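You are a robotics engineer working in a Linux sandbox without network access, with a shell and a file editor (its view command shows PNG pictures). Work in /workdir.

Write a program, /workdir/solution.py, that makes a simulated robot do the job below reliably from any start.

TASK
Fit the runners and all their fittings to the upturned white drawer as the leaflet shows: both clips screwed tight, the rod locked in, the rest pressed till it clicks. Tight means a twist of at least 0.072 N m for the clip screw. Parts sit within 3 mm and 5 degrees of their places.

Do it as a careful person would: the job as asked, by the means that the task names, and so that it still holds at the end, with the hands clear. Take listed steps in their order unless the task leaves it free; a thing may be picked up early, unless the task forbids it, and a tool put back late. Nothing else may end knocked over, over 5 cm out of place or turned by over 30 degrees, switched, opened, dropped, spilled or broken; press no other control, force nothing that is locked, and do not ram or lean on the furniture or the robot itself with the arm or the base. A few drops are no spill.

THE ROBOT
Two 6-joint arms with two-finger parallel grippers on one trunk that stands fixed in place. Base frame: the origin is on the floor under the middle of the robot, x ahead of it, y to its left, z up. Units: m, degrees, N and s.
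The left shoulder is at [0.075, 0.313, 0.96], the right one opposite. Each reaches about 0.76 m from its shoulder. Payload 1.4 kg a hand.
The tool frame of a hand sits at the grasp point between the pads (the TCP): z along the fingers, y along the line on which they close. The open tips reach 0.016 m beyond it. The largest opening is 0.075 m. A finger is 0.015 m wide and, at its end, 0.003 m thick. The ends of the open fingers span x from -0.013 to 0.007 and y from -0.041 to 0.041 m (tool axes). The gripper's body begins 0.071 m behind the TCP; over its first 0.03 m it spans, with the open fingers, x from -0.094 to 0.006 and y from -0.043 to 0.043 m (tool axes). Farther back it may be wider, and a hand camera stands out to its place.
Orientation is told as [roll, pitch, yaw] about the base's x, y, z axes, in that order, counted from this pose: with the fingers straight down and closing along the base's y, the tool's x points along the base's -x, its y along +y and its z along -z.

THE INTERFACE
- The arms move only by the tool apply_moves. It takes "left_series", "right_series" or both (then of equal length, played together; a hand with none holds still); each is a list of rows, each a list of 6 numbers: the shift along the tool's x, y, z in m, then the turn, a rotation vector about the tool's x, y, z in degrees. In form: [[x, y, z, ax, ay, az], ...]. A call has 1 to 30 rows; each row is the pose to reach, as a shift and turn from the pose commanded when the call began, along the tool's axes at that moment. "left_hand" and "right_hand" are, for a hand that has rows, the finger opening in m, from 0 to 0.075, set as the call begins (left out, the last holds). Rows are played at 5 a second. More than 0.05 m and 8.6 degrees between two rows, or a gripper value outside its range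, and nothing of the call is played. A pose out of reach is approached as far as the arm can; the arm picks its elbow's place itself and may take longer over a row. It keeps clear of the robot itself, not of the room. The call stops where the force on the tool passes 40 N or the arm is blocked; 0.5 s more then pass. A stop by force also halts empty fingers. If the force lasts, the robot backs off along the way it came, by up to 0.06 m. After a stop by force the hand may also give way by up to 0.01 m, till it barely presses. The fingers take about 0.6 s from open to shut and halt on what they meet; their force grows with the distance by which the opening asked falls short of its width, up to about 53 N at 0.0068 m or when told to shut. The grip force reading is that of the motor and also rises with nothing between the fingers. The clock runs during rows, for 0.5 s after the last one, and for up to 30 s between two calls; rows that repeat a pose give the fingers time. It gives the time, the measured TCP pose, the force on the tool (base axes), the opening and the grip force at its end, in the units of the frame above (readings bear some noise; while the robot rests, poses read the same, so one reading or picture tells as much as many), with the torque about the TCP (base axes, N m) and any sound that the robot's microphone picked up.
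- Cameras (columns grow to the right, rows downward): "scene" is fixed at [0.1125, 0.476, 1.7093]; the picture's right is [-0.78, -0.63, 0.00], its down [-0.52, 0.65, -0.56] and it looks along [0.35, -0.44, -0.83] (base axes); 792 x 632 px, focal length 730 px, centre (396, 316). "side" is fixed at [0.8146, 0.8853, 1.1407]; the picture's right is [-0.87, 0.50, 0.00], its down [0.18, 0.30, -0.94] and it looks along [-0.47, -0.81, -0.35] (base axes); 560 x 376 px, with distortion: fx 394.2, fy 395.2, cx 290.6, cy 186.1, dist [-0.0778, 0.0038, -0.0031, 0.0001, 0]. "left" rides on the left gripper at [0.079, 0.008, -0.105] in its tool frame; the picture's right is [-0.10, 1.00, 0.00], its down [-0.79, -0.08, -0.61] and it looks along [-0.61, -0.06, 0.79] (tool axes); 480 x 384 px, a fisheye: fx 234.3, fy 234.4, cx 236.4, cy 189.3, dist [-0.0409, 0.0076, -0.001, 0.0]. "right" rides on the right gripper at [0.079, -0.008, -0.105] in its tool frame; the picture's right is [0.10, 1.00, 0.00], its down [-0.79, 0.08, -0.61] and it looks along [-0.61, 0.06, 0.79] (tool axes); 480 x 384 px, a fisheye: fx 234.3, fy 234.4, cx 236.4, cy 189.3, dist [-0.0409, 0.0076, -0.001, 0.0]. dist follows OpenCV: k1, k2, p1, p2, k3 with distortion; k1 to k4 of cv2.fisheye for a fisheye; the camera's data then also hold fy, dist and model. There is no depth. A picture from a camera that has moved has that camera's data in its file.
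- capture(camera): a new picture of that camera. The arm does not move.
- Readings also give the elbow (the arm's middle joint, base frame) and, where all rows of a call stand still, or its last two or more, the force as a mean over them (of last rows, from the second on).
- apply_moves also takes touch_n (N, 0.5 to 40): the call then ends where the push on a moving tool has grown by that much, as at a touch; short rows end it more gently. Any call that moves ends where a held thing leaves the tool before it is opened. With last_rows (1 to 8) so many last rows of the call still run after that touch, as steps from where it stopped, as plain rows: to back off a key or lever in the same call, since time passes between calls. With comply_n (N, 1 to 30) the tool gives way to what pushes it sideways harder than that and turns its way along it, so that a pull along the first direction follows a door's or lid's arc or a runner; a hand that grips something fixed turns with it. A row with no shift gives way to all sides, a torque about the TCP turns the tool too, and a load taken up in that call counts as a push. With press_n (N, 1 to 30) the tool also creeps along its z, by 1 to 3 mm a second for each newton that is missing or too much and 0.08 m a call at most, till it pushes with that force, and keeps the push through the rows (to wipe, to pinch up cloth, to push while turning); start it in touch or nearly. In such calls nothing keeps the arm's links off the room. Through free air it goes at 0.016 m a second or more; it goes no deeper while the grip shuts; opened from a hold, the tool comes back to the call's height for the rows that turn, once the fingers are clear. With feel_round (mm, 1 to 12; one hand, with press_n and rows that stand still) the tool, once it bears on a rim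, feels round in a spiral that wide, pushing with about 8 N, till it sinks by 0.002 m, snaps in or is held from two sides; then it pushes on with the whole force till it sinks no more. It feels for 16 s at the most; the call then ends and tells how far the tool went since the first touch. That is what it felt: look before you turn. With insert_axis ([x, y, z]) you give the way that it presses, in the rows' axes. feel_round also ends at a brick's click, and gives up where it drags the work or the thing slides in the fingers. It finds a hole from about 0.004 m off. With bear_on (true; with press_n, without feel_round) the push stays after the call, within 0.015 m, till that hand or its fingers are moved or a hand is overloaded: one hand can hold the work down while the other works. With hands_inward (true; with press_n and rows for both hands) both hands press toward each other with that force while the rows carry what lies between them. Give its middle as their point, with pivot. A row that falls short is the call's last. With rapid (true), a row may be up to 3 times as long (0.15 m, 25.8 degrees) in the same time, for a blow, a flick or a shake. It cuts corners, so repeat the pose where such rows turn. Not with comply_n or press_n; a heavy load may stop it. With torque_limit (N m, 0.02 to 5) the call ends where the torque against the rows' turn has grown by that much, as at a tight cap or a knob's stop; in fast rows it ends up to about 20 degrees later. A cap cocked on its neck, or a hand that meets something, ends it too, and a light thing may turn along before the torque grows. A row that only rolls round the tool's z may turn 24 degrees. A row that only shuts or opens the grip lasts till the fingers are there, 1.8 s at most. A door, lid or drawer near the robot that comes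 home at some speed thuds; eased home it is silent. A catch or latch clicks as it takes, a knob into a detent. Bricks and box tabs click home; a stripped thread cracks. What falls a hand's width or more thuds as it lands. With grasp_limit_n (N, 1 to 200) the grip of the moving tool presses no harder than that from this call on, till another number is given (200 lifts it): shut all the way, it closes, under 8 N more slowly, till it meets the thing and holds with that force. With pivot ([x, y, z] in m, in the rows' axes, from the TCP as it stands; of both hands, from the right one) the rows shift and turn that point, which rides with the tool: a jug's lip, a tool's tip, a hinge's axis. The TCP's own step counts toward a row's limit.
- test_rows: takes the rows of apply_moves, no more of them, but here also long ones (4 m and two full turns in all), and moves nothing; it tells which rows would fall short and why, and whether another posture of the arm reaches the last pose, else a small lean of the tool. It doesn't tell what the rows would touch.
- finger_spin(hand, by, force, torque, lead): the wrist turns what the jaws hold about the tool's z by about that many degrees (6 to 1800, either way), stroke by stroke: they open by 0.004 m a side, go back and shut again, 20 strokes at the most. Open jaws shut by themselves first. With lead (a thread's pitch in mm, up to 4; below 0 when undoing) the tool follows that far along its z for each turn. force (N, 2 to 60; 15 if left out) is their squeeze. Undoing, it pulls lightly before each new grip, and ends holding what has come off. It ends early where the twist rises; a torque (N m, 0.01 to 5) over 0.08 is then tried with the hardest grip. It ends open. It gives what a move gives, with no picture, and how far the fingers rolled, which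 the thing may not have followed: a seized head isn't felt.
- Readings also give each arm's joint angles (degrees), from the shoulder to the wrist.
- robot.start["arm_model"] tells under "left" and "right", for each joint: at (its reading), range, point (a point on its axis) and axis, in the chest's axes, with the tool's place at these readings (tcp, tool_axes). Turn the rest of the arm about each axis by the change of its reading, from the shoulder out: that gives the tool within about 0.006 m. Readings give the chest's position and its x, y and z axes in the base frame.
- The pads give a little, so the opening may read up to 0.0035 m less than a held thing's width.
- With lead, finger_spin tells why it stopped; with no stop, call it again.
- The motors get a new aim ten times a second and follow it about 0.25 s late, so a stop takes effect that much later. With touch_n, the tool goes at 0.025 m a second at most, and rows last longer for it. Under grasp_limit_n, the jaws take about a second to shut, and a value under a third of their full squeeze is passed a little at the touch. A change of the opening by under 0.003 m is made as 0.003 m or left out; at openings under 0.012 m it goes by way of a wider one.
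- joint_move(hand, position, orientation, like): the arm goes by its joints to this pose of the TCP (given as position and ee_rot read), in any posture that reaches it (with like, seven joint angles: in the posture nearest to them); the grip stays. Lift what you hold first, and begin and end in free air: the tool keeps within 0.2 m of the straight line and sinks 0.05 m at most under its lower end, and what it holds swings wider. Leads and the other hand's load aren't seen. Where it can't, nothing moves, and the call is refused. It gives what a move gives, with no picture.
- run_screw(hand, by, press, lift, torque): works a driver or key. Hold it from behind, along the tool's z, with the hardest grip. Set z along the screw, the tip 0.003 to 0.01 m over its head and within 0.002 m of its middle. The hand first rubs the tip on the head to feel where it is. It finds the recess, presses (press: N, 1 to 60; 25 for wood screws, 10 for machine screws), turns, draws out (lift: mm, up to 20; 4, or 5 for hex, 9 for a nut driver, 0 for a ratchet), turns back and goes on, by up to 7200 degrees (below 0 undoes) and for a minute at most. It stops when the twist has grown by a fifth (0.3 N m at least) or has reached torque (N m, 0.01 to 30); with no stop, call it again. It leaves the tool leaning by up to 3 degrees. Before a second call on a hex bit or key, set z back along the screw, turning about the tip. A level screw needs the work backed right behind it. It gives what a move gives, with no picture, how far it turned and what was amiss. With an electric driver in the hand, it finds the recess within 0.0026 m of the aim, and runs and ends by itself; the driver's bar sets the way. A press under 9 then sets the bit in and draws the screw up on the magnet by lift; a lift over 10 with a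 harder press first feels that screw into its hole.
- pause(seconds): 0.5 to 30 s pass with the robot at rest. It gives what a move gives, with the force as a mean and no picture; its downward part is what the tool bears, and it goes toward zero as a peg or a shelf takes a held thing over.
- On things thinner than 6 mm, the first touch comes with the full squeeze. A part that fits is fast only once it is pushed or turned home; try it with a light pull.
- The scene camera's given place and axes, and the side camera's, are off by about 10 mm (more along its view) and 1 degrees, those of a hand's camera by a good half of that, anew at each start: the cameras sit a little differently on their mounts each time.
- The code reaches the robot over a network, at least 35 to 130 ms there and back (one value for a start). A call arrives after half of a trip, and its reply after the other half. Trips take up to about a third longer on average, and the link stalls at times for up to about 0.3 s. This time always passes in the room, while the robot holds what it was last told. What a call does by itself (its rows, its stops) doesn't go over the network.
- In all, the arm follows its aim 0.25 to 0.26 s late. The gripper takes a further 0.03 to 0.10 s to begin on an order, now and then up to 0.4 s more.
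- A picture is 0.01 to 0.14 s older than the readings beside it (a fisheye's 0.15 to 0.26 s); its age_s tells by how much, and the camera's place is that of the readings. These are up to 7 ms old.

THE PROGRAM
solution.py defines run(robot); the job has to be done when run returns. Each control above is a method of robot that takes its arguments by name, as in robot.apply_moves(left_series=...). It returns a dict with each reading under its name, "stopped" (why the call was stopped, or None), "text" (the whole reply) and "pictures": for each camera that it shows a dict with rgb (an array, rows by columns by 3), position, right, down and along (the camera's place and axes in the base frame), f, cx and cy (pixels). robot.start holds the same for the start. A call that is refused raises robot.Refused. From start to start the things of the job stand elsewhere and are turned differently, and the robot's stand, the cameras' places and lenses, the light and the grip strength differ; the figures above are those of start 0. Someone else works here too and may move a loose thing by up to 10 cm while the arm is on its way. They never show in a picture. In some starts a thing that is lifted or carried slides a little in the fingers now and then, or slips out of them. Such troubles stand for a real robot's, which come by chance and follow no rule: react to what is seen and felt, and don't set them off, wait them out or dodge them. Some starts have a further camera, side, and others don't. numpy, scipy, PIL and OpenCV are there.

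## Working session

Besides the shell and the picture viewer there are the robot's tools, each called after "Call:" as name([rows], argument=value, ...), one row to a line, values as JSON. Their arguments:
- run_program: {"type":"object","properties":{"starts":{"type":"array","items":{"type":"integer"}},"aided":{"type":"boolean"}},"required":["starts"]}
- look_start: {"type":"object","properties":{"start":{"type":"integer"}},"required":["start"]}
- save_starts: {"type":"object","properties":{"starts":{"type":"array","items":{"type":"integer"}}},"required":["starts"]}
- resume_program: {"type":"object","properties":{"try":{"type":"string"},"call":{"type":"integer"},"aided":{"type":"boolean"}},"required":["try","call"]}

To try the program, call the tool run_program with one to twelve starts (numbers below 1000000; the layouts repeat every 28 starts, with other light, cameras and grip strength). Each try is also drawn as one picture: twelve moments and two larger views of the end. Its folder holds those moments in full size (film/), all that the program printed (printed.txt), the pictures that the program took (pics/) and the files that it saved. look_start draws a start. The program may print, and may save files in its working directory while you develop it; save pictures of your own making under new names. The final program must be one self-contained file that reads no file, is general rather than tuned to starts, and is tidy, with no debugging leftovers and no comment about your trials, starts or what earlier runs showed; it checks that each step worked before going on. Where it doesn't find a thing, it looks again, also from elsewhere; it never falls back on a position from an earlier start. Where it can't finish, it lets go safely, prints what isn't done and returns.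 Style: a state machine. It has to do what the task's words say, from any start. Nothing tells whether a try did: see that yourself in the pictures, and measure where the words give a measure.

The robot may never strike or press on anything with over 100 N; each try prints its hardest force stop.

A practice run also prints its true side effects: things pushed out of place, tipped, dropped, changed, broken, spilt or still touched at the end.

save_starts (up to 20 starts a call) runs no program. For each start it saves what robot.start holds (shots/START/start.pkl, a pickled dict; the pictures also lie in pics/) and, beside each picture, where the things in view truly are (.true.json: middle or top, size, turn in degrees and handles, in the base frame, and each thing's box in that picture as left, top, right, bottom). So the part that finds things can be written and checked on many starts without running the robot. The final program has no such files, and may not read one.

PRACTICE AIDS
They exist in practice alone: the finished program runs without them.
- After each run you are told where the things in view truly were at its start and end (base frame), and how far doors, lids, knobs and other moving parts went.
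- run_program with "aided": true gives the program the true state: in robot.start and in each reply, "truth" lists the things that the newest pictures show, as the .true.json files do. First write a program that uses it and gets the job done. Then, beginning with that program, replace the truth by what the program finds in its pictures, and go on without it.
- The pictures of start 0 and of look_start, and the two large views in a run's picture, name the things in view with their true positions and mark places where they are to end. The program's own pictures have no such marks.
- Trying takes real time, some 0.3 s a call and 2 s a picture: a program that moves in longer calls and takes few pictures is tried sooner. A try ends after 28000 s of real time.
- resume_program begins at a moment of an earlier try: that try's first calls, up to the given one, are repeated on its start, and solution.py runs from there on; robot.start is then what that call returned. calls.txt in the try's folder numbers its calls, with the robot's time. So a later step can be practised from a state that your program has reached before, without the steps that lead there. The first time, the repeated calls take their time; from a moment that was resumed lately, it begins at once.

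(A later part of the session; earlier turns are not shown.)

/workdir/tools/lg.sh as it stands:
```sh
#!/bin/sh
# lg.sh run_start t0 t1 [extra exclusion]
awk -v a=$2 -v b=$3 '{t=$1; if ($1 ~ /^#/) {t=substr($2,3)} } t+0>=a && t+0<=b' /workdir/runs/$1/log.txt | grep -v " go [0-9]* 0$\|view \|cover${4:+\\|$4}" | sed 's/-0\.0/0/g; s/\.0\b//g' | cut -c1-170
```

Call:
run_program(starts=[340,345,352,355,361,369,366,364,386,371], aided=true)

```text
start 340: the program ran to its end; ended at 1654 s after 721 calls; force stops 0; side effects: none; picture: runs/031_start340/film.png
truly, at the start (base frame, m): left locking clip middle [0.238, 0.17, 0.741], turned -90.0 degrees; right locking clip middle [0.238, -0.4, 0.741], turned -90.0 degrees; pinion rod middle [0.353, 0.28, 0.756], turned 0.0 degrees; clip screw middle [0.218, 0.23, 0.739], turned -90.0 degrees; release lever middle [0.322, 0.17, 0.743], turned -90.0 degrees; height wheel middle [0.273, 0.23, 0.739], turned -90.0 degrees; left runner middle [0.353, 0.097, 0.754], turned -90.0 degrees; end buffer middle [0.418, 0.329, 0.728], turned 139.0 degrees; soft close damper middle [0.419, 0.16, 0.743], turned -90.0 degrees; white rod bearing middle [0.544, 0.117, 0.731], turned -5.0 degrees; rod lock middle [0.458, 0.215, 0.74], turned -90.0 degrees; clip screw middle [0.218, -0.46, 0.739], turned -90.0 degrees; release lever middle [0.322, -0.4, 0.743], turned -90.0 degrees; height wheel middle [0.273, -0.46, 0.739], turned -90.0 degrees; right runner middle [0.353, -0.327, 0.754], turned -90.0 degrees; end buffer middle [0.207, -0.56, 0.731], turned -96.0 degrees
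truly, at the end (base frame, m): left locking clip middle [0.265, -0.043, 0.808], turned -90.0 degrees; right locking clip middle [0.265, -0.187, 0.808], turned -90.0 degrees; pinion rod middle [0.451, -0.115, 0.839], turned -90.0 degrees; clip screw middle [0.253, -0.043, 0.81], turned -88.0 degrees; release lever middle [0.278, -0.057, 0.823], turned -90.0 degrees; height wheel middle [0.277, -0.031, 0.819], turned -86.0 degrees; left runner middle [0.358, -0.001, 0.821], turned -90.0 degrees; end buffer middle [0.258, -0.001, 0.831], turned 72.0 degrees; soft close damper middle [0.353, -0.001, 0.832], turned -90.0 degrees; white rod bearing middle [0.452, -0.001, 0.835], turned 90.0 degrees; rod lock middle [0.452, -0.001, 0.851], turned -90.0 degrees; clip screw middle [0.253, -0.187, 0.81], turned -135.0 degrees; release lever middle [0.278, -0.173, 0.823], turned -90.0 degrees; height wheel middle [0.277, -0.199, 0.819], turned -14.0 degrees; right runner middle [0.358, -0.229, 0.821], turned -90.0 degrees; end buffer middle [0.258, -0.229, 0.831], turned 28.0 degrees
left: [] troubles 0 sim 1654 calls 721 real 2029 cpu 54 rss

start 345: the program crashed; ended at 317 s after 265 calls; force stops 0; side effects: dr clip0 is still touched; picture: runs/031_start345/film.png
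truly, at the start (base frame, m): left locking clip middle [0.238, 0.32, 0.741], turned -90.0 degrees; right locking clip middle [0.238, -0.25, 0.741], turned -90.0 degrees; pinion rod middle [0.353, 0.43, 0.756], turned 0.0 degrees; clip screw middle [0.218, 0.38, 0.739], turned -90.0 degrees; release lever middle [0.55, 0.291, 0.729], turned 10.0 degrees; height wheel middle [0.188, 0.475, 0.728], turned 170.0 degrees; left runner middle [0.353, 0.247, 0.754], turned -90.0 degrees; end buffer middle [0.538, 0.325, 0.728], turned 65.0 degrees; soft close damper middle [0.419, 0.31, 0.743], turned -90.0 degrees; white rod bearing middle [0.393, 0.365, 0.746], turned -90.0 degrees; rod lock middle [0.458, 0.365, 0.74], turned -90.0 degrees; clip screw middle [0.218, -0.31, 0.739], turned -90.0 degrees; release lever middle [0.322, -0.25, 0.743], turned -90.0 degrees; height wheel middle [0.278, -0.403, 0.73], turned -67.0 degrees; right runner middle [0.353, -0.177, 0.754], turned -90.0 degrees; end buffer middle [0.3, -0.412, 0.728], turned -58.0 degrees
truly, at the end (base frame, m): left locking clip middle [0.288, 0.145, 1.002], turned -93.0 degrees; right locking clip middle [0.238, -0.25, 0.741], turned -90.0 degrees; pinion rod middle [0.353, 0.43, 0.756], turned 0.0 degrees; clip screw middle [0.218, 0.38, 0.739], turned -90.0 degrees; release lever middle [0.55, 0.291, 0.729], turned 10.0 degrees; height wheel middle [0.188, 0.475, 0.728], turned 170.0 degrees; left runner middle [0.353, 0.247, 0.754], turned -90.0 degrees; end buffer middle [0.538, 0.325, 0.728], turned 65.0 degrees; soft close damper middle [0.419, 0.31, 0.743], turned -90.0 degrees; white rod bearing middle [0.393, 0.365, 0.746], turned -90.0 degrees; rod lock middle [0.458, 0.365, 0.74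], turned -90.0 degrees; clip screw middle [0.218, -0.31, 0.739], turned -90.0 degrees; release lever middle [0.322, -0.25, 0.743], turned -90.0 degrees; height wheel middle [0.278, -0.403, 0.73], turned -67.0 degrees; right runner middle [0.353, -0.177, 0.754], turned -90.0 degrees; end buffer middle [0.3, -0.412, 0.728], turned -58.0 degrees
Traceback (most recent call last):
  File "solution.py", line 3030, in run
    job.finish();note('END',stamp(robot))
    ~~~~~~~~~~^^
  File "solution.py", line 2916, in finish
    self.carry()()
    ~~~~~~~~~~~~^^
  File "solution.py", line 2528, in lay
    heights = self.hover(tool)
  File "solution.py", line 2233, in hover
    self.go(arm.joints_for(raised(T, height, way)), opening, space)
    ~~~~~~~^^^^^^^^^^^^^^^^^^^^^^^^^^^^^^^^^^^^^^^^^^^^^^^^^^^^^^^^
  File "solution.py", line 2215, in go
    raise Trouble
<run_path>.Trouble

start 352: the program ran to its end; ended at 1944 s after 861 calls; force stops 0; side effects: none; picture: runs/031_start352/film.png
truly, at the start (base frame, m): left locking clip middle [0.288, 0.17, 0.741], turned -90.0 degrees; right locking clip middle [0.288, -0.4, 0.741], turned -90.0 degrees; pinion rod middle [0.403, 0.28, 0.756], turned 0.0 degrees; clip screw middle [0.268, 0.23, 0.739], turned -90.0 degrees; release lever middle [0.372, 0.17, 0.743], turned -90.0 degrees; height wheel middle [0.26, 0.328, 0.731], turned -176.0 degrees; left runner middle [0.403, 0.097, 0.754], turned -90.0 degrees; end buffer middle [0.435, 0.342, 0.728], turned -160.0 degrees; soft close damper middle [0.469, 0.16, 0.743], turned -90.0 degrees; white rod bearing middle [0.443, 0.215, 0.746], turned -90.0 degrees; rod lock middle [0.508, 0.215, 0.74], turned -90.0 degrees; clip screw middle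 [0.268, -0.46, 0.739], turned -90.0 degrees; release lever middle [0.372, -0.4, 0.743], turned -90.0 degrees; height wheel middle [0.619, -0.39, 0.728], turned 1.0 degrees; right runner middle [0.403, -0.327, 0.754], turned -90.0 degrees; end buffer middle [0.21, -0.474, 0.728], turned -67.0 degrees
truly, at the end (base frame, m): left locking clip middle [0.315, -0.043, 0.808], turned -90.0 degrees; right locking clip middle [0.315, -0.187, 0.808], turned -90.0 degrees; pinion rod middle [0.502, -0.115, 0.839], turned -90.0 degrees; clip screw middle [0.303, -0.043, 0.81], turned 176.0 degrees; release lever middle [0.328, -0.057, 0.823], turned -90.0 degrees; height wheel middle [0.327, -0.031, 0.819], turned 109.0 degrees; left runner middle [0.408, -0.001, 0.821], turned -90.0 degrees; end buffer middle [0.308, -0.001, 0.831], turned 49.0 degrees; soft close damper middle [0.404, -0.001, 0.832], turned -90.0 degrees; white rod bearing middle [0.502, -0.001, 0.835], turned -90.0 degrees; rod lock middle [0.502, -0.001, 0.851], turned -91.0 degrees; clip screw middle [0.303, -0.187, 0.81], turned -52.0 degrees; release lever middle [0.328, -0.173, 0.823], turned -90.0 degrees; height wheel middle [0.327, -0.199, 0.819], turned 105.0 degrees; right runner middle [0.408, -0.229, 0.821], turned -90.0 degrees; end buffer middle [0.308, -0.229, 0.831], turned 102.0 degrees
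left: [] troubles 0 sim 1944 calls 861 real 2284 cpu 58 rss

start 355: the program ran to its end; ended at 1762 s after 765 calls; force stops 0; side effects: none; picture: runs/031_start355/film.png
truly, at the start (base frame, m): left locking clip middle [0.338, 0.37, 0.741], turned -90.0 degrees; right locking clip middle [0.338, -0.2, 0.741], turned -90.0 degrees; pinion rod middle [0.453, 0.48, 0.756], turned 0.0 degrees; clip screw middle [0.318, 0.43, 0.739], turned -90.0 degrees; release lever middle [0.422, 0.37, 0.743], turned -90.0 degrees; height wheel middle [0.373, 0.43, 0.739], turned -90.0 degrees; left runner middle [0.453, 0.297, 0.754], turned -90.0 degrees; end buffer middle [0.428, 0.528, 0.728], turned -83.0 degrees; soft close damper middle [0.519, 0.36, 0.743], turned -90.0 degrees; white rod bearing middle [0.387, 0.535, 0.731], turned 71.0 degrees; rod lock middle [0.643, 0.448, 0.727], turned -177.0 degrees; clip screw middle [0.318, -0.26, 0.739], turned -90.0 degrees; release lever middle [0.422, -0.2, 0.743], turned -90.0 degrees; height wheel middle [0.373, -0.26, 0.739], turned -90.0 degrees; right runner middle [0.453, -0.127, 0.754], turned -90.0 degrees; end buffer middle [0.477, -0.358, 0.728], turned -9.0 degrees
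truly, at the end (base frame, m): left locking clip middle [0.365, 0.157, 0.808], turned -90.0 degrees; right locking clip middle [0.364, 0.014, 0.808], turned -90.0 degrees; pinion rod middle [0.551, 0.086, 0.839], turned -90.0 degrees; clip screw middle [0.353, 0.158, 0.81], turned 100.0 degrees; release lever middle [0.378, 0.143, 0.823], turned -90.0 degrees; height wheel middle [0.377, 0.169, 0.819], turned -150.0 degrees; left runner middle [0.458, 0.199, 0.821], turned -90.0 degrees; end buffer middle [0.358, 0.199, 0.831], turned 81.0 degrees; soft close damper middle [0.453, 0.199, 0.832], turned -90.0 degrees; white rod bearing middle [0.552, 0.199, 0.835], turned 90.0 degrees; rod lock middle [0.552, 0.199, 0.851], turned 90.0 degrees; clip screw middle [0.352, 0.014, 0.81], turned -81.0 degrees; release lever middle [0.377, 0.028, 0.823], turned -90.0 degrees; height wheel middle [0.376, 0.002, 0.819], turned 75.0 degrees; right runner middle [0.457, -0.028, 0.821], turned -90.0 degrees; end buffer middle [0.357, -0.028, 0.831], turned 58.0 degrees
left: [] troubles 0 sim 1762 calls 765 real 2011 cpu 52 rss

start 361: the program ran to its end; ended at 3787 s after 1785 calls; force stops 0; side effects: none; picture: runs/031_start361/film.png
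truly, at the start (base frame, m): left locking clip middle [0.338, 0.32, 0.741], turned -90.0 degrees; right locking clip middle [0.338, -0.25, 0.741], turned -90.0 degrees; pinion rod middle [0.453, 0.43, 0.756], turned 0.0 degrees; clip screw middle [0.318, 0.38, 0.739], turned -90.0 degrees; release lever middle [0.422, 0.32, 0.743], turned -90.0 degrees; height wheel middle [0.373, 0.38, 0.739], turned -90.0 degrees; left runner middle [0.453, 0.247, 0.754], turned -90.0 degrees; end buffer middle [0.375, 0.476, 0.728], turned 89.0 degrees; soft close damper middle [0.519, 0.31, 0.743], turned -90.0 degrees; white rod bearing middle [0.539, 0.487, 0.731], turned 98.0 degrees; rod lock middle [0.558, 0.365, 0.74], turned -90.0 degrees; clip screw middle [0.318, -0.31, 0.739], turned -90.0 degrees; release lever middle [0.422, -0.25, 0.743], turned -90.0 degrees; height wheel middle [0.269, -0.297, 0.729], turned 82.0 degrees; right runner middle [0.453, -0.177, 0.754], turned -90.0 degrees; end buffer middle [0.428, -0.31, 0.741], turned -90.0 degrees
truly, at the end (base frame, m): left locking clip middle [0.363, 0.105, 0.808], turned -90.0 degrees; right locking clip middle [0.361, -0.038, 0.808], turned -91.0 degrees; pinion rod middle [0.414, 0.532, 0.73], turned 3.0 degrees; clip screw middle [0.351, 0.105, 0.81], turned -135.0 degrees; release lever middle [0.376, 0.091, 0.823], turned -90.0 degrees; height wheel middle [0.375, 0.117, 0.819], turned 180.0 degrees; left runner middle [0.423, 0.268, 0.751], turned -109.0 degrees; end buffer middle [0.375, 0.476, 0.728], turned 89.0 degrees; soft close damper middle [0.518, 0.308, 0.743], turned -90.0 degrees; white rod bearing middle [0.539, 0.487, 0.731], turned 98.0 degrees; rod lock middle [0.557, 0.363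, 0.74], turned -90.0 degrees; clip screw middle [0.35, -0.039, 0.81], turned -118.0 degrees; release lever middle [0.375, -0.024, 0.823], turned -90.0 degrees; height wheel middle [0.373, -0.05, 0.819], turned 131.0 degrees; right runner middle [0.454, -0.081, 0.821], turned -90.0 degrees; end buffer middle [0.354, -0.08, 0.831], turned 31.0 degrees
left: ['left runner', 'right bearing', 'rod', 'left lock'] troubles 1 sim 3787 calls 1785 real 3933 cpu 231 rs

start 369: the program ran to its end; ended at 2812 s after 1385 calls; force stops 0; side effects: none; picture: runs/031_start369/film.png
truly, at the start (base frame, m): left locking clip middle [0.338, 0.32, 0.741], turned -90.0 degrees; right locking clip middle [0.338, -0.25, 0.741], turned -90.0 degrees; pinion rod middle [0.453, 0.43, 0.756], turned 0.0 degrees; clip screw middle [0.318, 0.38, 0.739], turned -90.0 degrees; release lever middle [0.422, 0.32, 0.743], turned -90.0 degrees; height wheel middle [0.669, 0.409, 0.728], turned 94.0 degrees; left runner middle [0.453, 0.247, 0.754], turned -90.0 degrees; end buffer middle [0.375, 0.479, 0.728], turned 130.0 degrees; soft close damper middle [0.646, 0.333, 0.728], turned 178.0 degrees; white rod bearing middle [0.493, 0.365, 0.746], turned -90.0 degrees; rod lock middle [0.558, 0.365, 0.74], turned -90.0 degrees; release lever middle [0.422, -0.25, 0.743], turned -90.0 degrees; height wheel middle [0.269, -0.332, 0.728], turned -14.0 degrees; right runner middle [0.453, -0.177, 0.754], turned -90.0 degrees; end buffer middle [0.64, -0.349, 0.728], turned 113.0 degrees; soft close damper middle [0.518, -0.24, 0.743], turned -90.0 degrees
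truly, at the end (base frame, m): left locking clip middle [0.372, 0.102, 0.808], turned -89.0 degrees; right locking clip middle [0.374, -0.042, 0.808], turned -89.0 degrees; pinion rod middle [0.56, 0.034, 0.839], turned -89.0 degrees; clip screw middle [0.36, 0.101, 0.81], turned -102.0 degrees; release lever middle [0.386, 0.088, 0.823], turned -89.0 degrees; height wheel middle [0.384, 0.114, 0.819], turned 153.0 degrees; left runner middle [0.464, 0.145, 0.821], turned -89.0 degrees; end buffer middle [0.364, 0.143, 0.831], turned 94.0 degrees; soft close damper middle [0.46, 0.145, 0.832], turned -89.0 degrees; white rod bearing middle [0.558, 0.147, 0.835], turned -89.0 degrees; rod lock middle [0.558, 0.147, 0.851], turned -89.0 degrees; clip screw middle [0.363, -0.043, 0.81], turned -129.0 degrees; release lever middle [0.387, -0.028, 0.823], turned -89.0 degrees; height wheel middle [0.387, -0.054, 0.819], turned 32.0 degrees; right runner middle [0.469, -0.082, 0.821], turned -89.0 degrees; end buffer middle [0.695, -0.324, 0.728], turned 36.0 degrees
left: ['right buffer'] troubles 0 sim 2812 calls 1385 real 3145 cpu 181 rs

start 366: the program ran to its end; ended at 1970 s after 902 calls; force stops 1, the hardest at 40 N; side effects: none; picture: runs/031_start366/film.png
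truly, at the start (base frame, m): left locking clip middle [0.338, 0.27, 0.741], turned -90.0 degrees; right locking clip middle [0.338, -0.3, 0.741], turned -90.0 degrees; pinion rod middle [0.453, 0.381, 0.756], turned 0.0 degrees; clip screw middle [0.318, 0.33, 0.739], turned -90.0 degrees; release lever middle [0.43, 0.437, 0.727], turned -88.0 degrees; height wheel middle [0.373, 0.33, 0.739], turned -90.0 degrees; left runner middle [0.453, 0.197, 0.754], turned -90.0 degrees; end buffer middle [0.346, 0.432, 0.728], turned -115.0 degrees; soft close damper middle [0.518, 0.26, 0.743], turned -90.0 degrees; white rod bearing middle [0.529, 0.436, 0.731], turned -140.0 degrees; rod lock middle [0.651, 0.329, 0.727], turned -61.0 degrees; clip screw middle [0.318, -0.36, 0.739], turned -90.0 degrees; release lever middle [0.422, -0.3, 0.743], turned -90.0 degrees; height wheel middle [0.461, -0.468, 0.731], turned 2.0 degrees; right runner middle [0.453, -0.227, 0.754], turned -90.0 degrees; end buffer middle [0.639, -0.11, 0.728], turned -7.0 degrees
truly, at the end (base frame, m): left locking clip middle [0.363, 0.054, 0.808], turned -90.0 degrees; right locking clip middle [0.361, -0.09, 0.808], turned -90.0 degrees; pinion rod middle [0.549, -0.019, 0.839], turned -90.0 degrees; clip screw middle [0.35, 0.054, 0.81], turned -37.0 degrees; release lever middle [0.376, 0.04, 0.823], turned -91.0 degrees; height wheel middle [0.375, 0.066, 0.819], turned -180.0 degrees; left runner middle [0.456, 0.095, 0.821], turned -90.0 degrees; end buffer middle [0.356, 0.095, 0.831], turned -125.0 degrees; soft close damper middle [0.451, 0.095, 0.832], turned -90.0 degrees; white rod bearing middle [0.55, 0.095, 0.835], turned 90.0 degrees; rod lock middle [0.55, 0.095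, 0.851], turned -89.0 degrees; clip screw middle [0.35, -0.09, 0.81], turned -145.0 degrees; release lever middle [0.374, -0.076, 0.823], turned -91.0 degrees; height wheel middle [0.373, -0.102, 0.819], turned 87.0 degrees; right runner middle [0.454, -0.133, 0.821], turned -90.0 degrees; end buffer middle [0.354, -0.132, 0.831], turned -114.0 degrees
left: [] troubles 1 sim 1970 calls 902 real 2217 cpu 72 rss

start 364: the program ran to its end; ended at 2444 s after 1191 calls; force stops 0; side effects: none; picture: runs/031_start364/film.png
truly, at the start (base frame, m): left locking clip middle [0.388, 0.34, 0.741], turned -90.0 degrees; right locking clip middle [0.388, -0.23, 0.741], turned -90.0 degrees; pinion rod middle [0.503, 0.451, 0.756], turned 0.0 degrees; clip screw middle [0.368, 0.4, 0.739], turned -90.0 degrees; release lever middle [0.7, 0.24, 0.727], turned -86.0 degrees; height wheel middle [0.423, 0.4, 0.739], turned -90.0 degrees; left runner middle [0.503, 0.267, 0.754], turned -90.0 degrees; end buffer middle [0.691, 0.403, 0.728], turned 44.0 degrees; soft close damper middle [0.568, 0.33, 0.743], turned -90.0 degrees; white rod bearing middle [0.701, 0.15, 0.731], turned -22.0 degrees; rod lock middle [0.608, 0.385, 0.74], turned -90.0 degrees; clip screw middle [0.368, -0.29, 0.739], turned -90.0 degrees; release lever middle [0.472, -0.23, 0.743], turned -90.0 degrees; height wheel middle [0.423, -0.29, 0.739], turned -90.0 degrees; right runner middle [0.503, -0.157, 0.754], turned -90.0 degrees; end buffer middle [0.696, -0.283, 0.728], turned -33.0 degrees
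truly, at the end (base frame, m): left locking clip middle [0.41, 0.117, 0.808], turned -90.0 degrees; right locking clip middle [0.409, -0.027, 0.808], turned -91.0 degrees; pinion rod middle [0.596, 0.044, 0.839], turned 90.0 degrees; clip screw middle [0.398, 0.118, 0.81], turned -86.0 degrees; release lever middle [0.423, 0.103, 0.823], turned -90.0 degrees; height wheel middle [0.422, 0.129, 0.819], turned -30.0 degrees; left runner middle [0.503, 0.159, 0.821], turned -90.0 degrees; end buffer middle [0.403, 0.159, 0.831], turned 42.0 degrees; soft close damper middle [0.499, 0.159, 0.832], turned -90.0 degrees; white rod bearing middle [0.597, 0.158, 0.835], turned 90.0 degrees; rod lock middle [0.597, 0.158, 0.851], turned -91.0 degrees; clip screw middle [0.397, -0.026, 0.81], turned -104.0 degrees; release lever middle [0.422, -0.013, 0.823], turned -90.0 degrees; height wheel middle [0.421, -0.039, 0.819], turned 75.0 degrees; right runner middle [0.502, -0.069, 0.821], turned -90.0 degrees; end buffer middle [0.402, -0.068, 0.831], turned 169.0 degrees
left: [] troubles 0 sim 2444 calls 1191 real 2657 cpu 116 rs

start 386: the program ran to its end; ended at 2137 s after 997 calls; force stops 1, the hardest at 40 N; side effects: none; picture: runs/031_start386/film.png
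truly, at the start (base frame, m): left locking clip middle [0.288, 0.22, 0.741], turned -90.0 degrees; right locking clip middle [0.288, -0.35, 0.741], turned -90.0 degrees; pinion rod middle [0.403, 0.33, 0.756], turned 0.0 degrees; clip screw middle [0.268, 0.28, 0.739], turned -90.0 degrees; release lever middle [0.372, 0.22, 0.743], turned -90.0 degrees; height wheel middle [0.438, 0.38, 0.731], turned 179.0 degrees; left runner middle [0.403, 0.147, 0.754], turned -90.0 degrees; end buffer middle [0.216, 0.257, 0.728], turned -117.0 degrees; soft close damper middle [0.469, 0.21, 0.743], turned -90.0 degrees; white rod bearing middle [0.597, 0.001, 0.731], turned 129.0 degrees; rod lock middle [0.508, 0.265, 0.74], turned -90.0 degrees; clip screw middle [0.268, -0.41, 0.739], turned -90.0 degrees; release lever middle [0.372, -0.35, 0.743], turned -90.0 degrees; height wheel middle [0.218, -0.332, 0.728], turned -17.0 degrees; right runner middle [0.403, -0.277, 0.754], turned -90.0 degrees; end buffer middle [0.216, -0.372, 0.728], turned 15.0 degrees
truly, at the end (base frame, m): left locking clip middle [0.313, -0.002, 0.808], turned -88.0 degrees; right locking clip middle [0.319, -0.147, 0.808], turned -88.0 degrees; pinion rod middle [0.502, -0.068, 0.839], turned -88.0 degrees; clip screw middle [0.301, -0.003, 0.81], turned 154.0 degrees; release lever middle [0.326, -0.016, 0.823], turned -87.0 degrees; height wheel middle [0.324, 0.01, 0.819], turned 0.0 degrees; left runner middle [0.404, 0.043, 0.821], turned -88.0 degrees; end buffer middle [0.304, 0.039, 0.831], turned -109.0 degrees; soft close damper middle [0.4, 0.043, 0.832], turned -88.0 degrees; white rod bearing middle [0.498, 0.046, 0.835], turned 92.0 degrees; rod lock middle [0.498,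 0.046, 0.851], turned -88.0 degrees; clip screw middle [0.307, -0.147, 0.81], turned -45.0 degrees; release lever middle [0.331, -0.132, 0.823], turned -88.0 degrees; height wheel middle [0.331, -0.158, 0.819], turned 111.0 degrees; right runner middle [0.413, -0.185, 0.821], turned -88.0 degrees; end buffer middle [0.313, -0.189, 0.831], turned -109.0 degrees
left: [] troubles 2 sim 2137 calls 997 real 2489 cpu 92 rss

start 371: the program ran to its end; ended at 3137 s after 1496 calls; force stops 1, the hardest at 40 N; side effects: none; picture: runs/031_start371/film.png
truly, at the start (base frame, m): left locking clip middle [0.438, 0.22, 0.741], turned -90.0 degrees; right locking clip middle [0.438, -0.35, 0.741], turned -90.0 degrees; pinion rod middle [0.553, 0.33, 0.756], turned 0.0 degrees; clip screw middle [0.418, 0.28, 0.739], turned -90.0 degrees; release lever middle [0.522, 0.22, 0.743], turned -90.0 degrees; height wheel middle [0.368, 0.337, 0.728], turned 129.0 degrees; left runner middle [0.553, 0.147, 0.754], turned -90.0 degrees; end buffer middle [0.528, 0.28, 0.741], turned -90.0 degrees; soft close damper middle [0.619, 0.21, 0.743], turned -90.0 degrees; white rod bearing middle [0.748, 0.117, 0.731], turned 70.0 degrees; rod lock middle [0.658, 0.265, 0.74], turned -90.0 degrees; release lever middle [0.522, -0.35, 0.743], turned -90.0 degrees; height wheel middle [0.473, -0.41, 0.739], turned -90.0 degrees; right runner middle [0.553, -0.277, 0.754], turned -90.0 degrees; end buffer middle [0.367, -0.329, 0.728], turned 77.0 degrees; soft close damper middle [0.618, -0.34, 0.743], turned -90.0 degrees
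truly, at the end (base frame, m): left locking clip middle [0.458, -0.001, 0.808], turned -90.0 degrees; right locking clip middle [0.458, -0.145, 0.808], turned -90.0 degrees; pinion rod middle [0.645, -0.071, 0.839], turned -90.0 degrees; clip screw middle [0.446, -0.001, 0.81], turned -135.0 degrees; release lever middle [0.471, -0.015, 0.823], turned -90.0 degrees; height wheel middle [0.47, 0.011, 0.819], turned -128.0 degrees; left runner middle [0.551, 0.041, 0.821], turned -90.0 degrees; end buffer middle [0.451, 0.041, 0.831], turned 177.0 degrees; soft close damper middle [0.546, 0.041, 0.832], turned -89.0 degrees; white rod bearing middle [0.645, 0.042, 0.835], turned -89.0 degrees; rod lock middle [0.645, 0.042, 0.851], turned -90.0 degrees; release lever middle [0.471, -0.131, 0.823], turned -90.0 degrees; height wheel middle [0.47, -0.157, 0.819], turned 91.0 degrees; right runner middle [0.552, -0.186, 0.821], turned -90.0 degrees; end buffer middle [0.452, -0.186, 0.831], turned -69.0 degrees; soft close damper middle [0.547, -0.186, 0.832], turned -90.0 degrees
left: [] troubles 1 sim 3137 calls 1496 real 3574 cpu 182 rs
```

```bash
cd /workdir && cp -r src bak/src_031 && python tools/brief.py runs/031_start361 runs/031_start369 runs/031_start371 | cut -c1-150; grep -h "stopped'\|TROUBLE" runs/031_start3{40,52,55,61,69,66,64,86,71}/log.txt | grep -v "torque" | cut -c1-200
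```

```text
# runs/031_start361
   93 +48  left clip:  Stg...pc
  141 +41  right clip:  Stg.pc
  182 +352 right screw:  Stg.c =sxTs22T
  534 +346 left screw:  Stg..c =s23T
  880 +35  left lever:  Stg.Pc
  915 +37  left wheel:  Stg.Pc
  952 +44  right lever:  Stg.Pc
  996 +51  right wheel:  LtD ?
 1047 +17  left buffer:  ?
 1064 +216 right bearing:  ?
 1280 +12  left bearing:  ?
 1292 +84  right wheel:  Ltg_ Ltg.Pc
 1376 +51  right runner:  Stg..pPc
 1427 +852 left runner:  Stg! ? LRg_ LRg_ LRg_ LRg_ LRg_ LRg_ LRg_ LRg_ LRg_ LRg_ LRg_ LRg_ LRg_ LRg_ LRg_ LRg_ LRg_ LRg_#
 2279 +71  right damper:  St Stg..Pc
 2350 +50  right buffer:  Stg...Pc
 2400 +798 right bearing:  ? ? ? ? ?#
 3198 +589 rod:  Stg.28_D
# runs/031_start369
  120 +48  left clip:  Stg..pc
  168 +47  right clip:  Stg..pc
  215 +283 right screw:  Stg.c =s20xT
  498 +366 left screw:  Stg.c =s18xTs5T
  864 +35  left lever:  Stg.Pc
  899 +126 left wheel:  Ltg_ Ltg.p4.ppPc
 1025 +39  right lever:  Stg.Pc
 1064 +60  right wheel:  LtD ?
 1124 +19  left damper:  ?
 1143 +13  left buffer:  ?
 1156 +169 right buffer:  ?
 1325 +111 right wheel:  Ltg_ Ltg.5Pc
 1436 +41  right runner:  Stg.pPc
 1477 +49  left runner:  Stg..pPc
 1526 +130 left damper:  Ltg_ Ltg_ Ltg.Pc
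 1656 +50  left buffer:  Ltg..Pc
 1706 +39  right damper:  Stg.Pc
 1745 +670 right buffer:  ? ? LN ? LN ? LN ? LN ? ?#
 2415 +131 right bearing:  LRg_ Ltg.6pPc
 2546 +45  left bearing:  Stg.pPc
 2591 +41  rod:  Stg.pc
 2632 +40  right lock:  Stg.Pc
 2672 +140 left lock:  Stg.PcDD
# runs/031_start371
  117 +42  left clip:  Stg..pc
  159 +40  right clip:  Stg.pc
  199 +284 right screw:  Stg.c =s20xT
  483 +367 left screw:  Stg..c =s23T
  850 +38  left lever:  Stg.Pc
  888 +96  left wheel:  Ltg_ Ltg..Pc
  984 +40  right lever:  Stg.Pc
 1024 +43  right wheel:  Stg.Pc
 1067 +51  right runner:  Stg...pPc
 1118 +50  left runner:  Stg.pPc
 1168 +46  left damper:  Stg.Pc
 1214 +40  left buffer:  Stg.Pc
 1254 +46  right damper:  Stg.Pc
 1300 +67  right buffer:  Lt! LtD ?
 1367 +22  right bearing:  ?
 1389 +20  left bearing:  ?
 1409 +20  right lock:  ?
 1429 +113 right buffer:  Ltg_ Ltg..Pc =tgPc
 1542 +60  right bearing:  LND ?
 1602 +20  left bearing:  ?
 1622 +16  right lock:  ?
 1638 +65  right bearing:  LND ?
 1703 +41  left bearing:  ?
 1744 +24  right lock:  ?
 1768 +71  right bearing:  LND ?
 1839 +24  left bearing:  ?
 1863 +14  right lock:  ?
 1877 +217 right bearing:  LN ? LN ? LN ? LNk ? LRg_ Ltg.4pPc
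 2094 +85  left bearing:  LND ?
 2179 +17  right lock:  ?
 2196 +128 left bearing:  LNk ? LND ?
 2324 +16  right lock:  ?
 2340 +218 left bearing:  LNk ? LR ? LRk ? Ltg_ Ltg.pPc
 2558 +202 rod:  Stg.20pc
 2760 +210 right lock:  Lt ? LN ? LNk ? Ltg_ Ltg.p4c =tgPc
 2970 +167 left lock:  Stg.PcDDD
   #832 t=1882 apply_moves {'stopped': 'stopped in row 12 (right hand): the arm was blocked; the commanded pose is now the measured one', 'heard': 'snap', 'stopped in row 12 (right hand)': 'the arm wa
   #654 t=1510 apply_moves {'stopped': 'stopped in row 12 (right hand): the arm was blocked; the commanded pose is now the measured one', 'heard': 'snap', 'stopped in row 12 (right hand)': 'the arm wa
   #669 t=1447 apply_moves {'stopped': 'stopped in row 8 (left hand): the held thing left the tool; the commanded pose is now the measured one', 'stopped in row 8 (left hand)': 'the held thing left th
 1447 TROUBLE insert Trouble() (insert hover)
   #614 t=1383 apply_moves {'stopped': 'stopped in row 14 (right hand): the force on the tool passed its limit at 40 N (the readings are from after the stop); the commanded pose is now the measured on
 1383 TROUBLE drag Trouble() (drag reach)
 1533 TROUBLE grasp Trouble() (grasp hover)
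   #728 t=1589 apply_moves {'stopped': 'stopped in row 12 (right hand): the arm was blocked; the commanded pose is now the measured one', 'heard': 'snap', 'stopped in row 12 (right hand)': 'the arm wa
   #791 t=1729 apply_moves {'stopped': 'stopped in row 11 (left hand): the force on the tool passed its limit at 40 N (the readings are from after the stop); the commanded pose is now the measured one
 1729 TROUBLE drag Trouble() (drag reach)
   #588 t=1309 apply_moves {'stopped': 'stopped in row 15 (right hand): the force on the tool passed its limit at 40 N (the readings are from after the stop); the commanded pose is now the measured on
 1309 TROUBLE grasp Trouble() (grasp reach)
```

View /workdir/runs/031_start371/film.png

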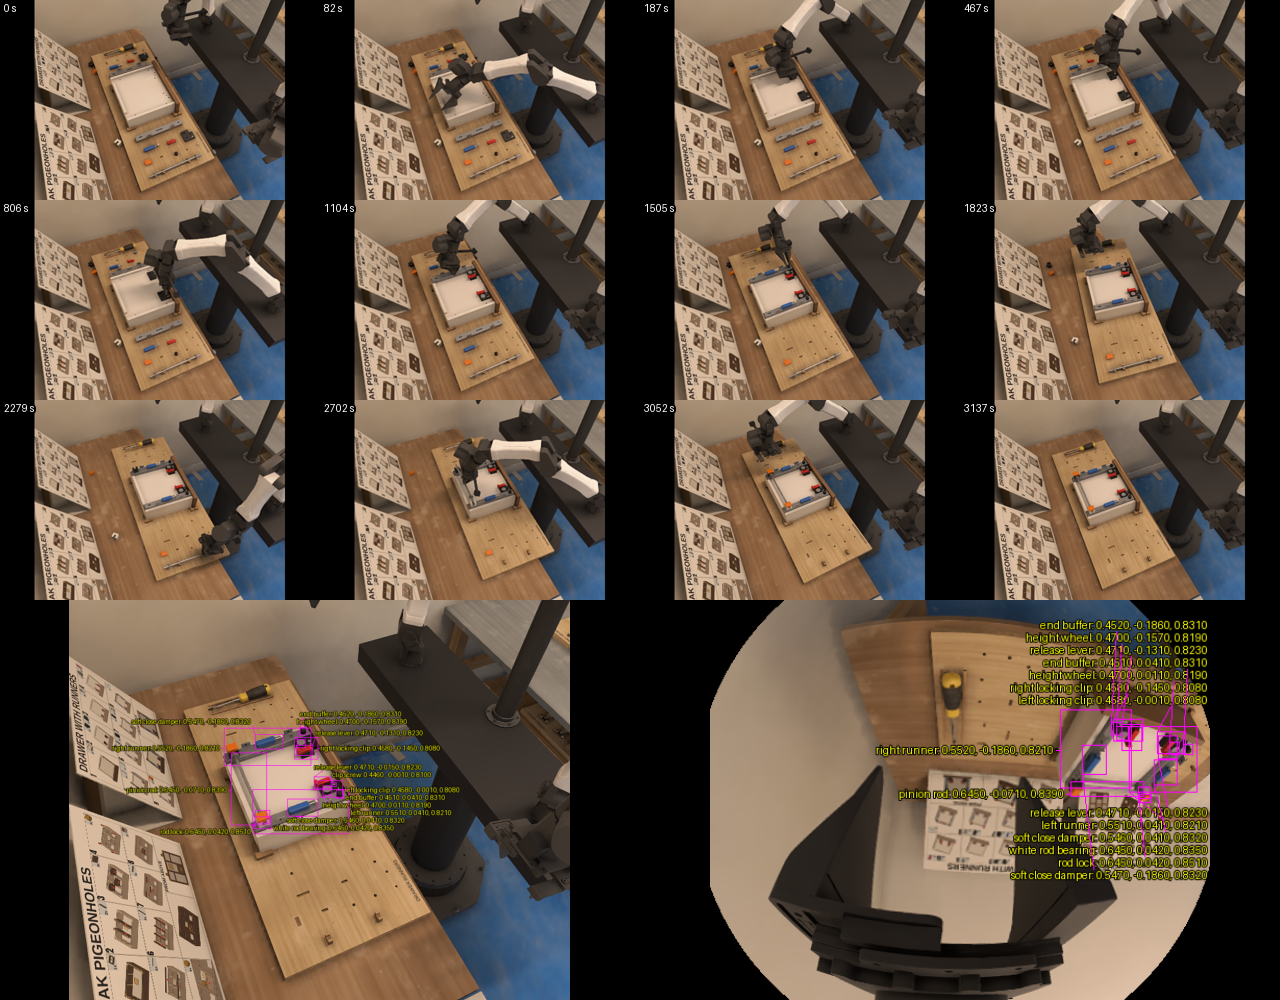

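```bash
cd /workdir && sh tools/lg.sh 031_start345 125 200 "anchor" | cut -c1-260 | head -24; echo ...; sh tools/lg.sh 031_start345 295 320 "anchor" | cut -c1-260 | head -8
```

```text
   #131 t=125 apply_moves {'right hand out of reach, approached as far as the arm can': 'row 1 (row 1: the arm would meet the other arm; short by 0.014 m and 1 degrees)'}
   #132 t=126 apply_moves {'right hand out of reach, approached as far as the arm can': 'row 1 (row 1: the arm would meet the other arm; short by 0.014 m and 1 degrees)'}
   #136 t=132 apply_moves {'right hand out of reach, approached as far as the arm can': 'row 1 (row 1: the arm would meet the other arm; short by 0.009 m and 2 degrees)'}
   #137 t=132 apply_moves {'right hand out of reach, approached as far as the arm can': 'row 1 (row 1: the arm would meet the other arm; short by 0.008 m and 2 degrees)'}
   #138 t=133 apply_moves {'right hand out of reach, approached as far as the arm can': 'row 1 (row 1: the arm would meet the other arm; short by 0.008 m and 2 degrees)'}
   #139 t=134 apply_moves {'right hand out of reach, approached as far as the arm can': 'row 1 (row 1: the arm would meet the other arm; short by 0.008 m and 2 degrees)'}
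   #140 t=135 apply_moves {'right hand out of reach, approached as far as the arm can': 'row 1 (row 1: the arm would meet the other arm; short by 0.008 m and 2 degrees)'}
   #141 t=135 apply_moves {'right hand out of reach, approached as far as the arm can': 'row 1 (row 1: the arm would meet the other arm; short by 0.008 m and 2 degrees)'}
   #142 t=136 apply_moves {'right hand out of reach, approached as far as the arm can': 'row 1 (row 1: the arm would meet the other arm; short by 0.008 m and 2 degrees)'}
   #143 t=137 apply_moves {'right hand out of reach, approached as far as the arm can': 'row 1 (row 1: the arm would meet the other arm; short by 0.008 m and 2 degrees)'}
   #148 t=145 apply_moves {'right hand out of reach, approached as far as the arm can': 'row 1 (row 1: the arm would meet the other arm; short by 0.02 m and 4 degrees)'}
   #149 t=146 apply_moves {'right hand out of reach, approached as far as the arm can': 'row 1 (row 1: the arm would meet the other arm; short by 0.02 m and 4 degrees)'}
   #150 t=146 apply_moves {'right hand out of reach, approached as far as the arm can': 'row 1 (row 1: the arm would meet the other arm; short by 0.02 m and 4 degrees)'}
   #151 t=147 apply_moves {'right hand out of reach, approached as far as the arm can': 'row 1 (row 1: the arm would meet the other arm; short by 0.02 m and 4 degrees)'}
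   #152 t=148 apply_moves {'right hand out of reach, approached as far as the arm can': 'row 1 (row 1: the arm would meet the other arm; short by 0.021 m and 4 degrees)'}
   #153 t=149 apply_moves {'right hand out of reach, approached as far as the arm can': 'row 1 (row 1: the arm would meet the other arm; short by 0.02 m and 4 degrees)'}
   #154 t=150 apply_moves {'right hand out of reach, approached as far as the arm can': 'row 1 (row 1: the arm would meet the other arm; short by 0.02 m and 4 degrees)'}
   #158 t=156 apply_moves {'right hand out of reach, approached as far as the arm can': 'row 1 (row 1: the arm would meet the other arm; short by 0.004 m and 1 degrees)'}
   #159 t=156 apply_moves {'right hand out of reach, approached as far as the arm can': 'row 1 (row 1: the arm would meet the other arm; short by 0.003 m and 1 degrees)'}
   #160 t=157 apply_moves {'right hand out of reach, approached as far as the arm can': 'row 1 (row 1: the arm would meet the other arm; short by 0.003 m and 1 degrees)'}
   #161 t=158 apply_moves {'right hand out of reach, approached as far as the arm can': 'row 1 (row 1: the arm would meet the other arm; short by 0.003 m and 1 degrees)'}
   #162 t=159 apply_moves {'right hand out of reach, approached as far as the arm can': 'row 2 (row 2: the arm would meet the other arm; short by 0.003 m and 1 degrees)'}
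   #164 t=162 apply_moves {'right hand out of reach, approached as far as the arm can': 'row 1 (row 1: the arm would meet the other arm; short by 0.005 m and 1 degrees)'}
   #165 t=162 apply_moves {'right hand out of reach, approached as far as the arm can': 'row 1 (row 1: the arm would meet the other arm; short by 0.005 m and 1 degrees)'}
...
   #248 t=297 apply_moves {'left hand out of reach, approached as far as the arm can': 'row 3 (row 3: the arm would meet the other arm; short by 0.004 m and 1 degrees)'}
   #249 t=298 apply_moves {'left hand out of reach, approached as far as the arm can': 'row 3 (row 3: the arm would meet the other arm; short by 0.005 m and 1 degrees)'}
   #250 t=299 apply_moves {'left hand out of reach, approached as far as the arm can': 'row 3 (row 3: the arm would meet the other arm; short by 0.005 m and 1 degrees)'}
   #251 t=300 apply_moves {'left hand out of reach, approached as far as the arm can': 'row 3 (row 3: the arm would meet the other arm; short by 0.005 m and 1 degrees)'}
   #252 t=302 apply_moves {'left hand out of reach, approached as far as the arm can': 'row 3 (row 3: the arm would meet the other arm; short by 0.004 m and 1 degrees)'}
   #253 t=303 apply_moves {'left hand out of reach, approached as far as the arm can': 'row 3 (row 3: the arm would meet the other arm; short by 0.005 m and 1 degrees)'}
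   #254 t=304 apply_moves {'left hand out of reach, approached as far as the arm can': 'row 3 (row 3: the arm would meet the other arm; short by 0.004 m and 1 degrees)'}
   #256 t=306 apply_moves {'left hand out of reach, approached as far as the arm can': 'row 3 (row 3: the arm would meet the other arm; short by 0.005 m and 1 degrees)'}
```

```bash
cd /workdir && sh tools/lg.sh 031_start366 1370 1400 "anchor\|pull" | cut -c1-170 | head; sh tools/lg.sh 031_start386 1715 1745 "anchor\|pull" | cut -c1-170 | head;  sh tools/lg.sh 031_start386 1520 1545 "anchor\|pull" | cut -c1-230 | head; sh tools/lg.sh 031_start371 1298 1320 "anchor\|pull" | cut -c1-170 | head
```

```text
 1372 check 0.6 [-0.1 -0.2 -0.8 0 0.5 -0.7] (snap) 
 1372 == right buffer loose 0 #611 [184.7 -94.9 8] tilt 90
 1372 take NONE
 1372 drag right 055 lean40c cz0 [-23.7 -395 31.2]
   #614 t=1383 apply_moves {'stopped': 'stopped in row 14 (right hand): the force on the tool passed its limit at 40 N (the readings are from after the stop); the command
 1383 TROUBLE drag Trouble() (drag reach)
 1394 == right buffer loose 0 #620 [184.7 -94.9 8] tilt 90
 1394 take NONE
 1394 drag right 055 lean40c cz0 [-23.7 -395 31.2]
 1717 check 0.87 [0.3 0.1 -0.4 0.2 1.2 -0.2] (snap) 
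 1717 == left bearing loose 2 #787 [188.6 70.8 11.4] tilt 90
 1717 take NONE
 1723 drag left 055 lean40c cz0 [56.3 395 34.7]
   #791 t=1729 apply_moves {'stopped': 'stopped in row 11 (left hand): the force on the tool passed its limit at 40 N (the readings are from after the stop); the commande
 1729 TROUBLE drag Trouble() (drag reach)
 1740 == left bearing loose 2 #797 [188.6 70.8 11.4] tilt 90
 1740 take NONE
 1740 drag left 055 lean40c cz0 [56.3 395 34.7]
 1520 laid [-105.2 229.5 25.1] TRUE([-108 229.1 26] 98 91)
 1527 sighting ((left buffer 0.78)) 0.15 tilt 90/91 ERR[0.4 0.1 -0.5]
 1527 == left buffer loose 3 #704 [-107.6 229.2 25.5] tilt 90
 1527 take L 2.4/3.4 w15 o30 lean60c cz0 tip [1.2 0 5.1] c [0 1 0] 
 1527 go 5 26.25
   #705 t=1533 apply_moves {'left hand out of reach, approached as far as the arm can': "row 24 (row 24: the arm would meet the robot's body; short by 0.027 m and 0 degre
 1533 TROUBLE grasp Trouble() (grasp hover)
 1545 == left buffer loose 5 #711 [-107.6 229.2 25.5] tilt 90
 1545 take R 0.9/3.6 w16 o30 lean20f cz0 tip [4 0 8.6] c [0 1 0] 
 1300 check 0.56 [0.1 0.8 -0.1 -0.4 0.8 0.8] (snap) 
 1300 == right buffer loose 0 #585 [-185.6 -263.7 7.5] tilt 90
 1300 take R 1.7/11.4 w16 o30 lean50c cz0 tip [-0.5 0 4.6] c [0 1 0] 
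 1305 hover 0.7 0.99 [0.2 -0.4 0.2 0.1 0.8 0.6] tilt 91/91 ERR[0.6 -0.1 -0.4]
   #588 t=1309 apply_moves {'stopped': 'stopped in row 15 (right hand): the force on the tool passed its limit at 40 N (the readings are from after the stop); the command
 1309 TROUBLE grasp Trouble() (grasp reach)
 1320 == right buffer loose 2 #594 [-185.4 -264.1 7.6] tilt 91
 1320 take R 3.7/13.4 w16 o30 lean29c cz0 tip [2.9 0 3.8] c [0 1 0] 
 1320 drag right 0.0135 lean5f cz0 [-78.4 -395 29.7]
```

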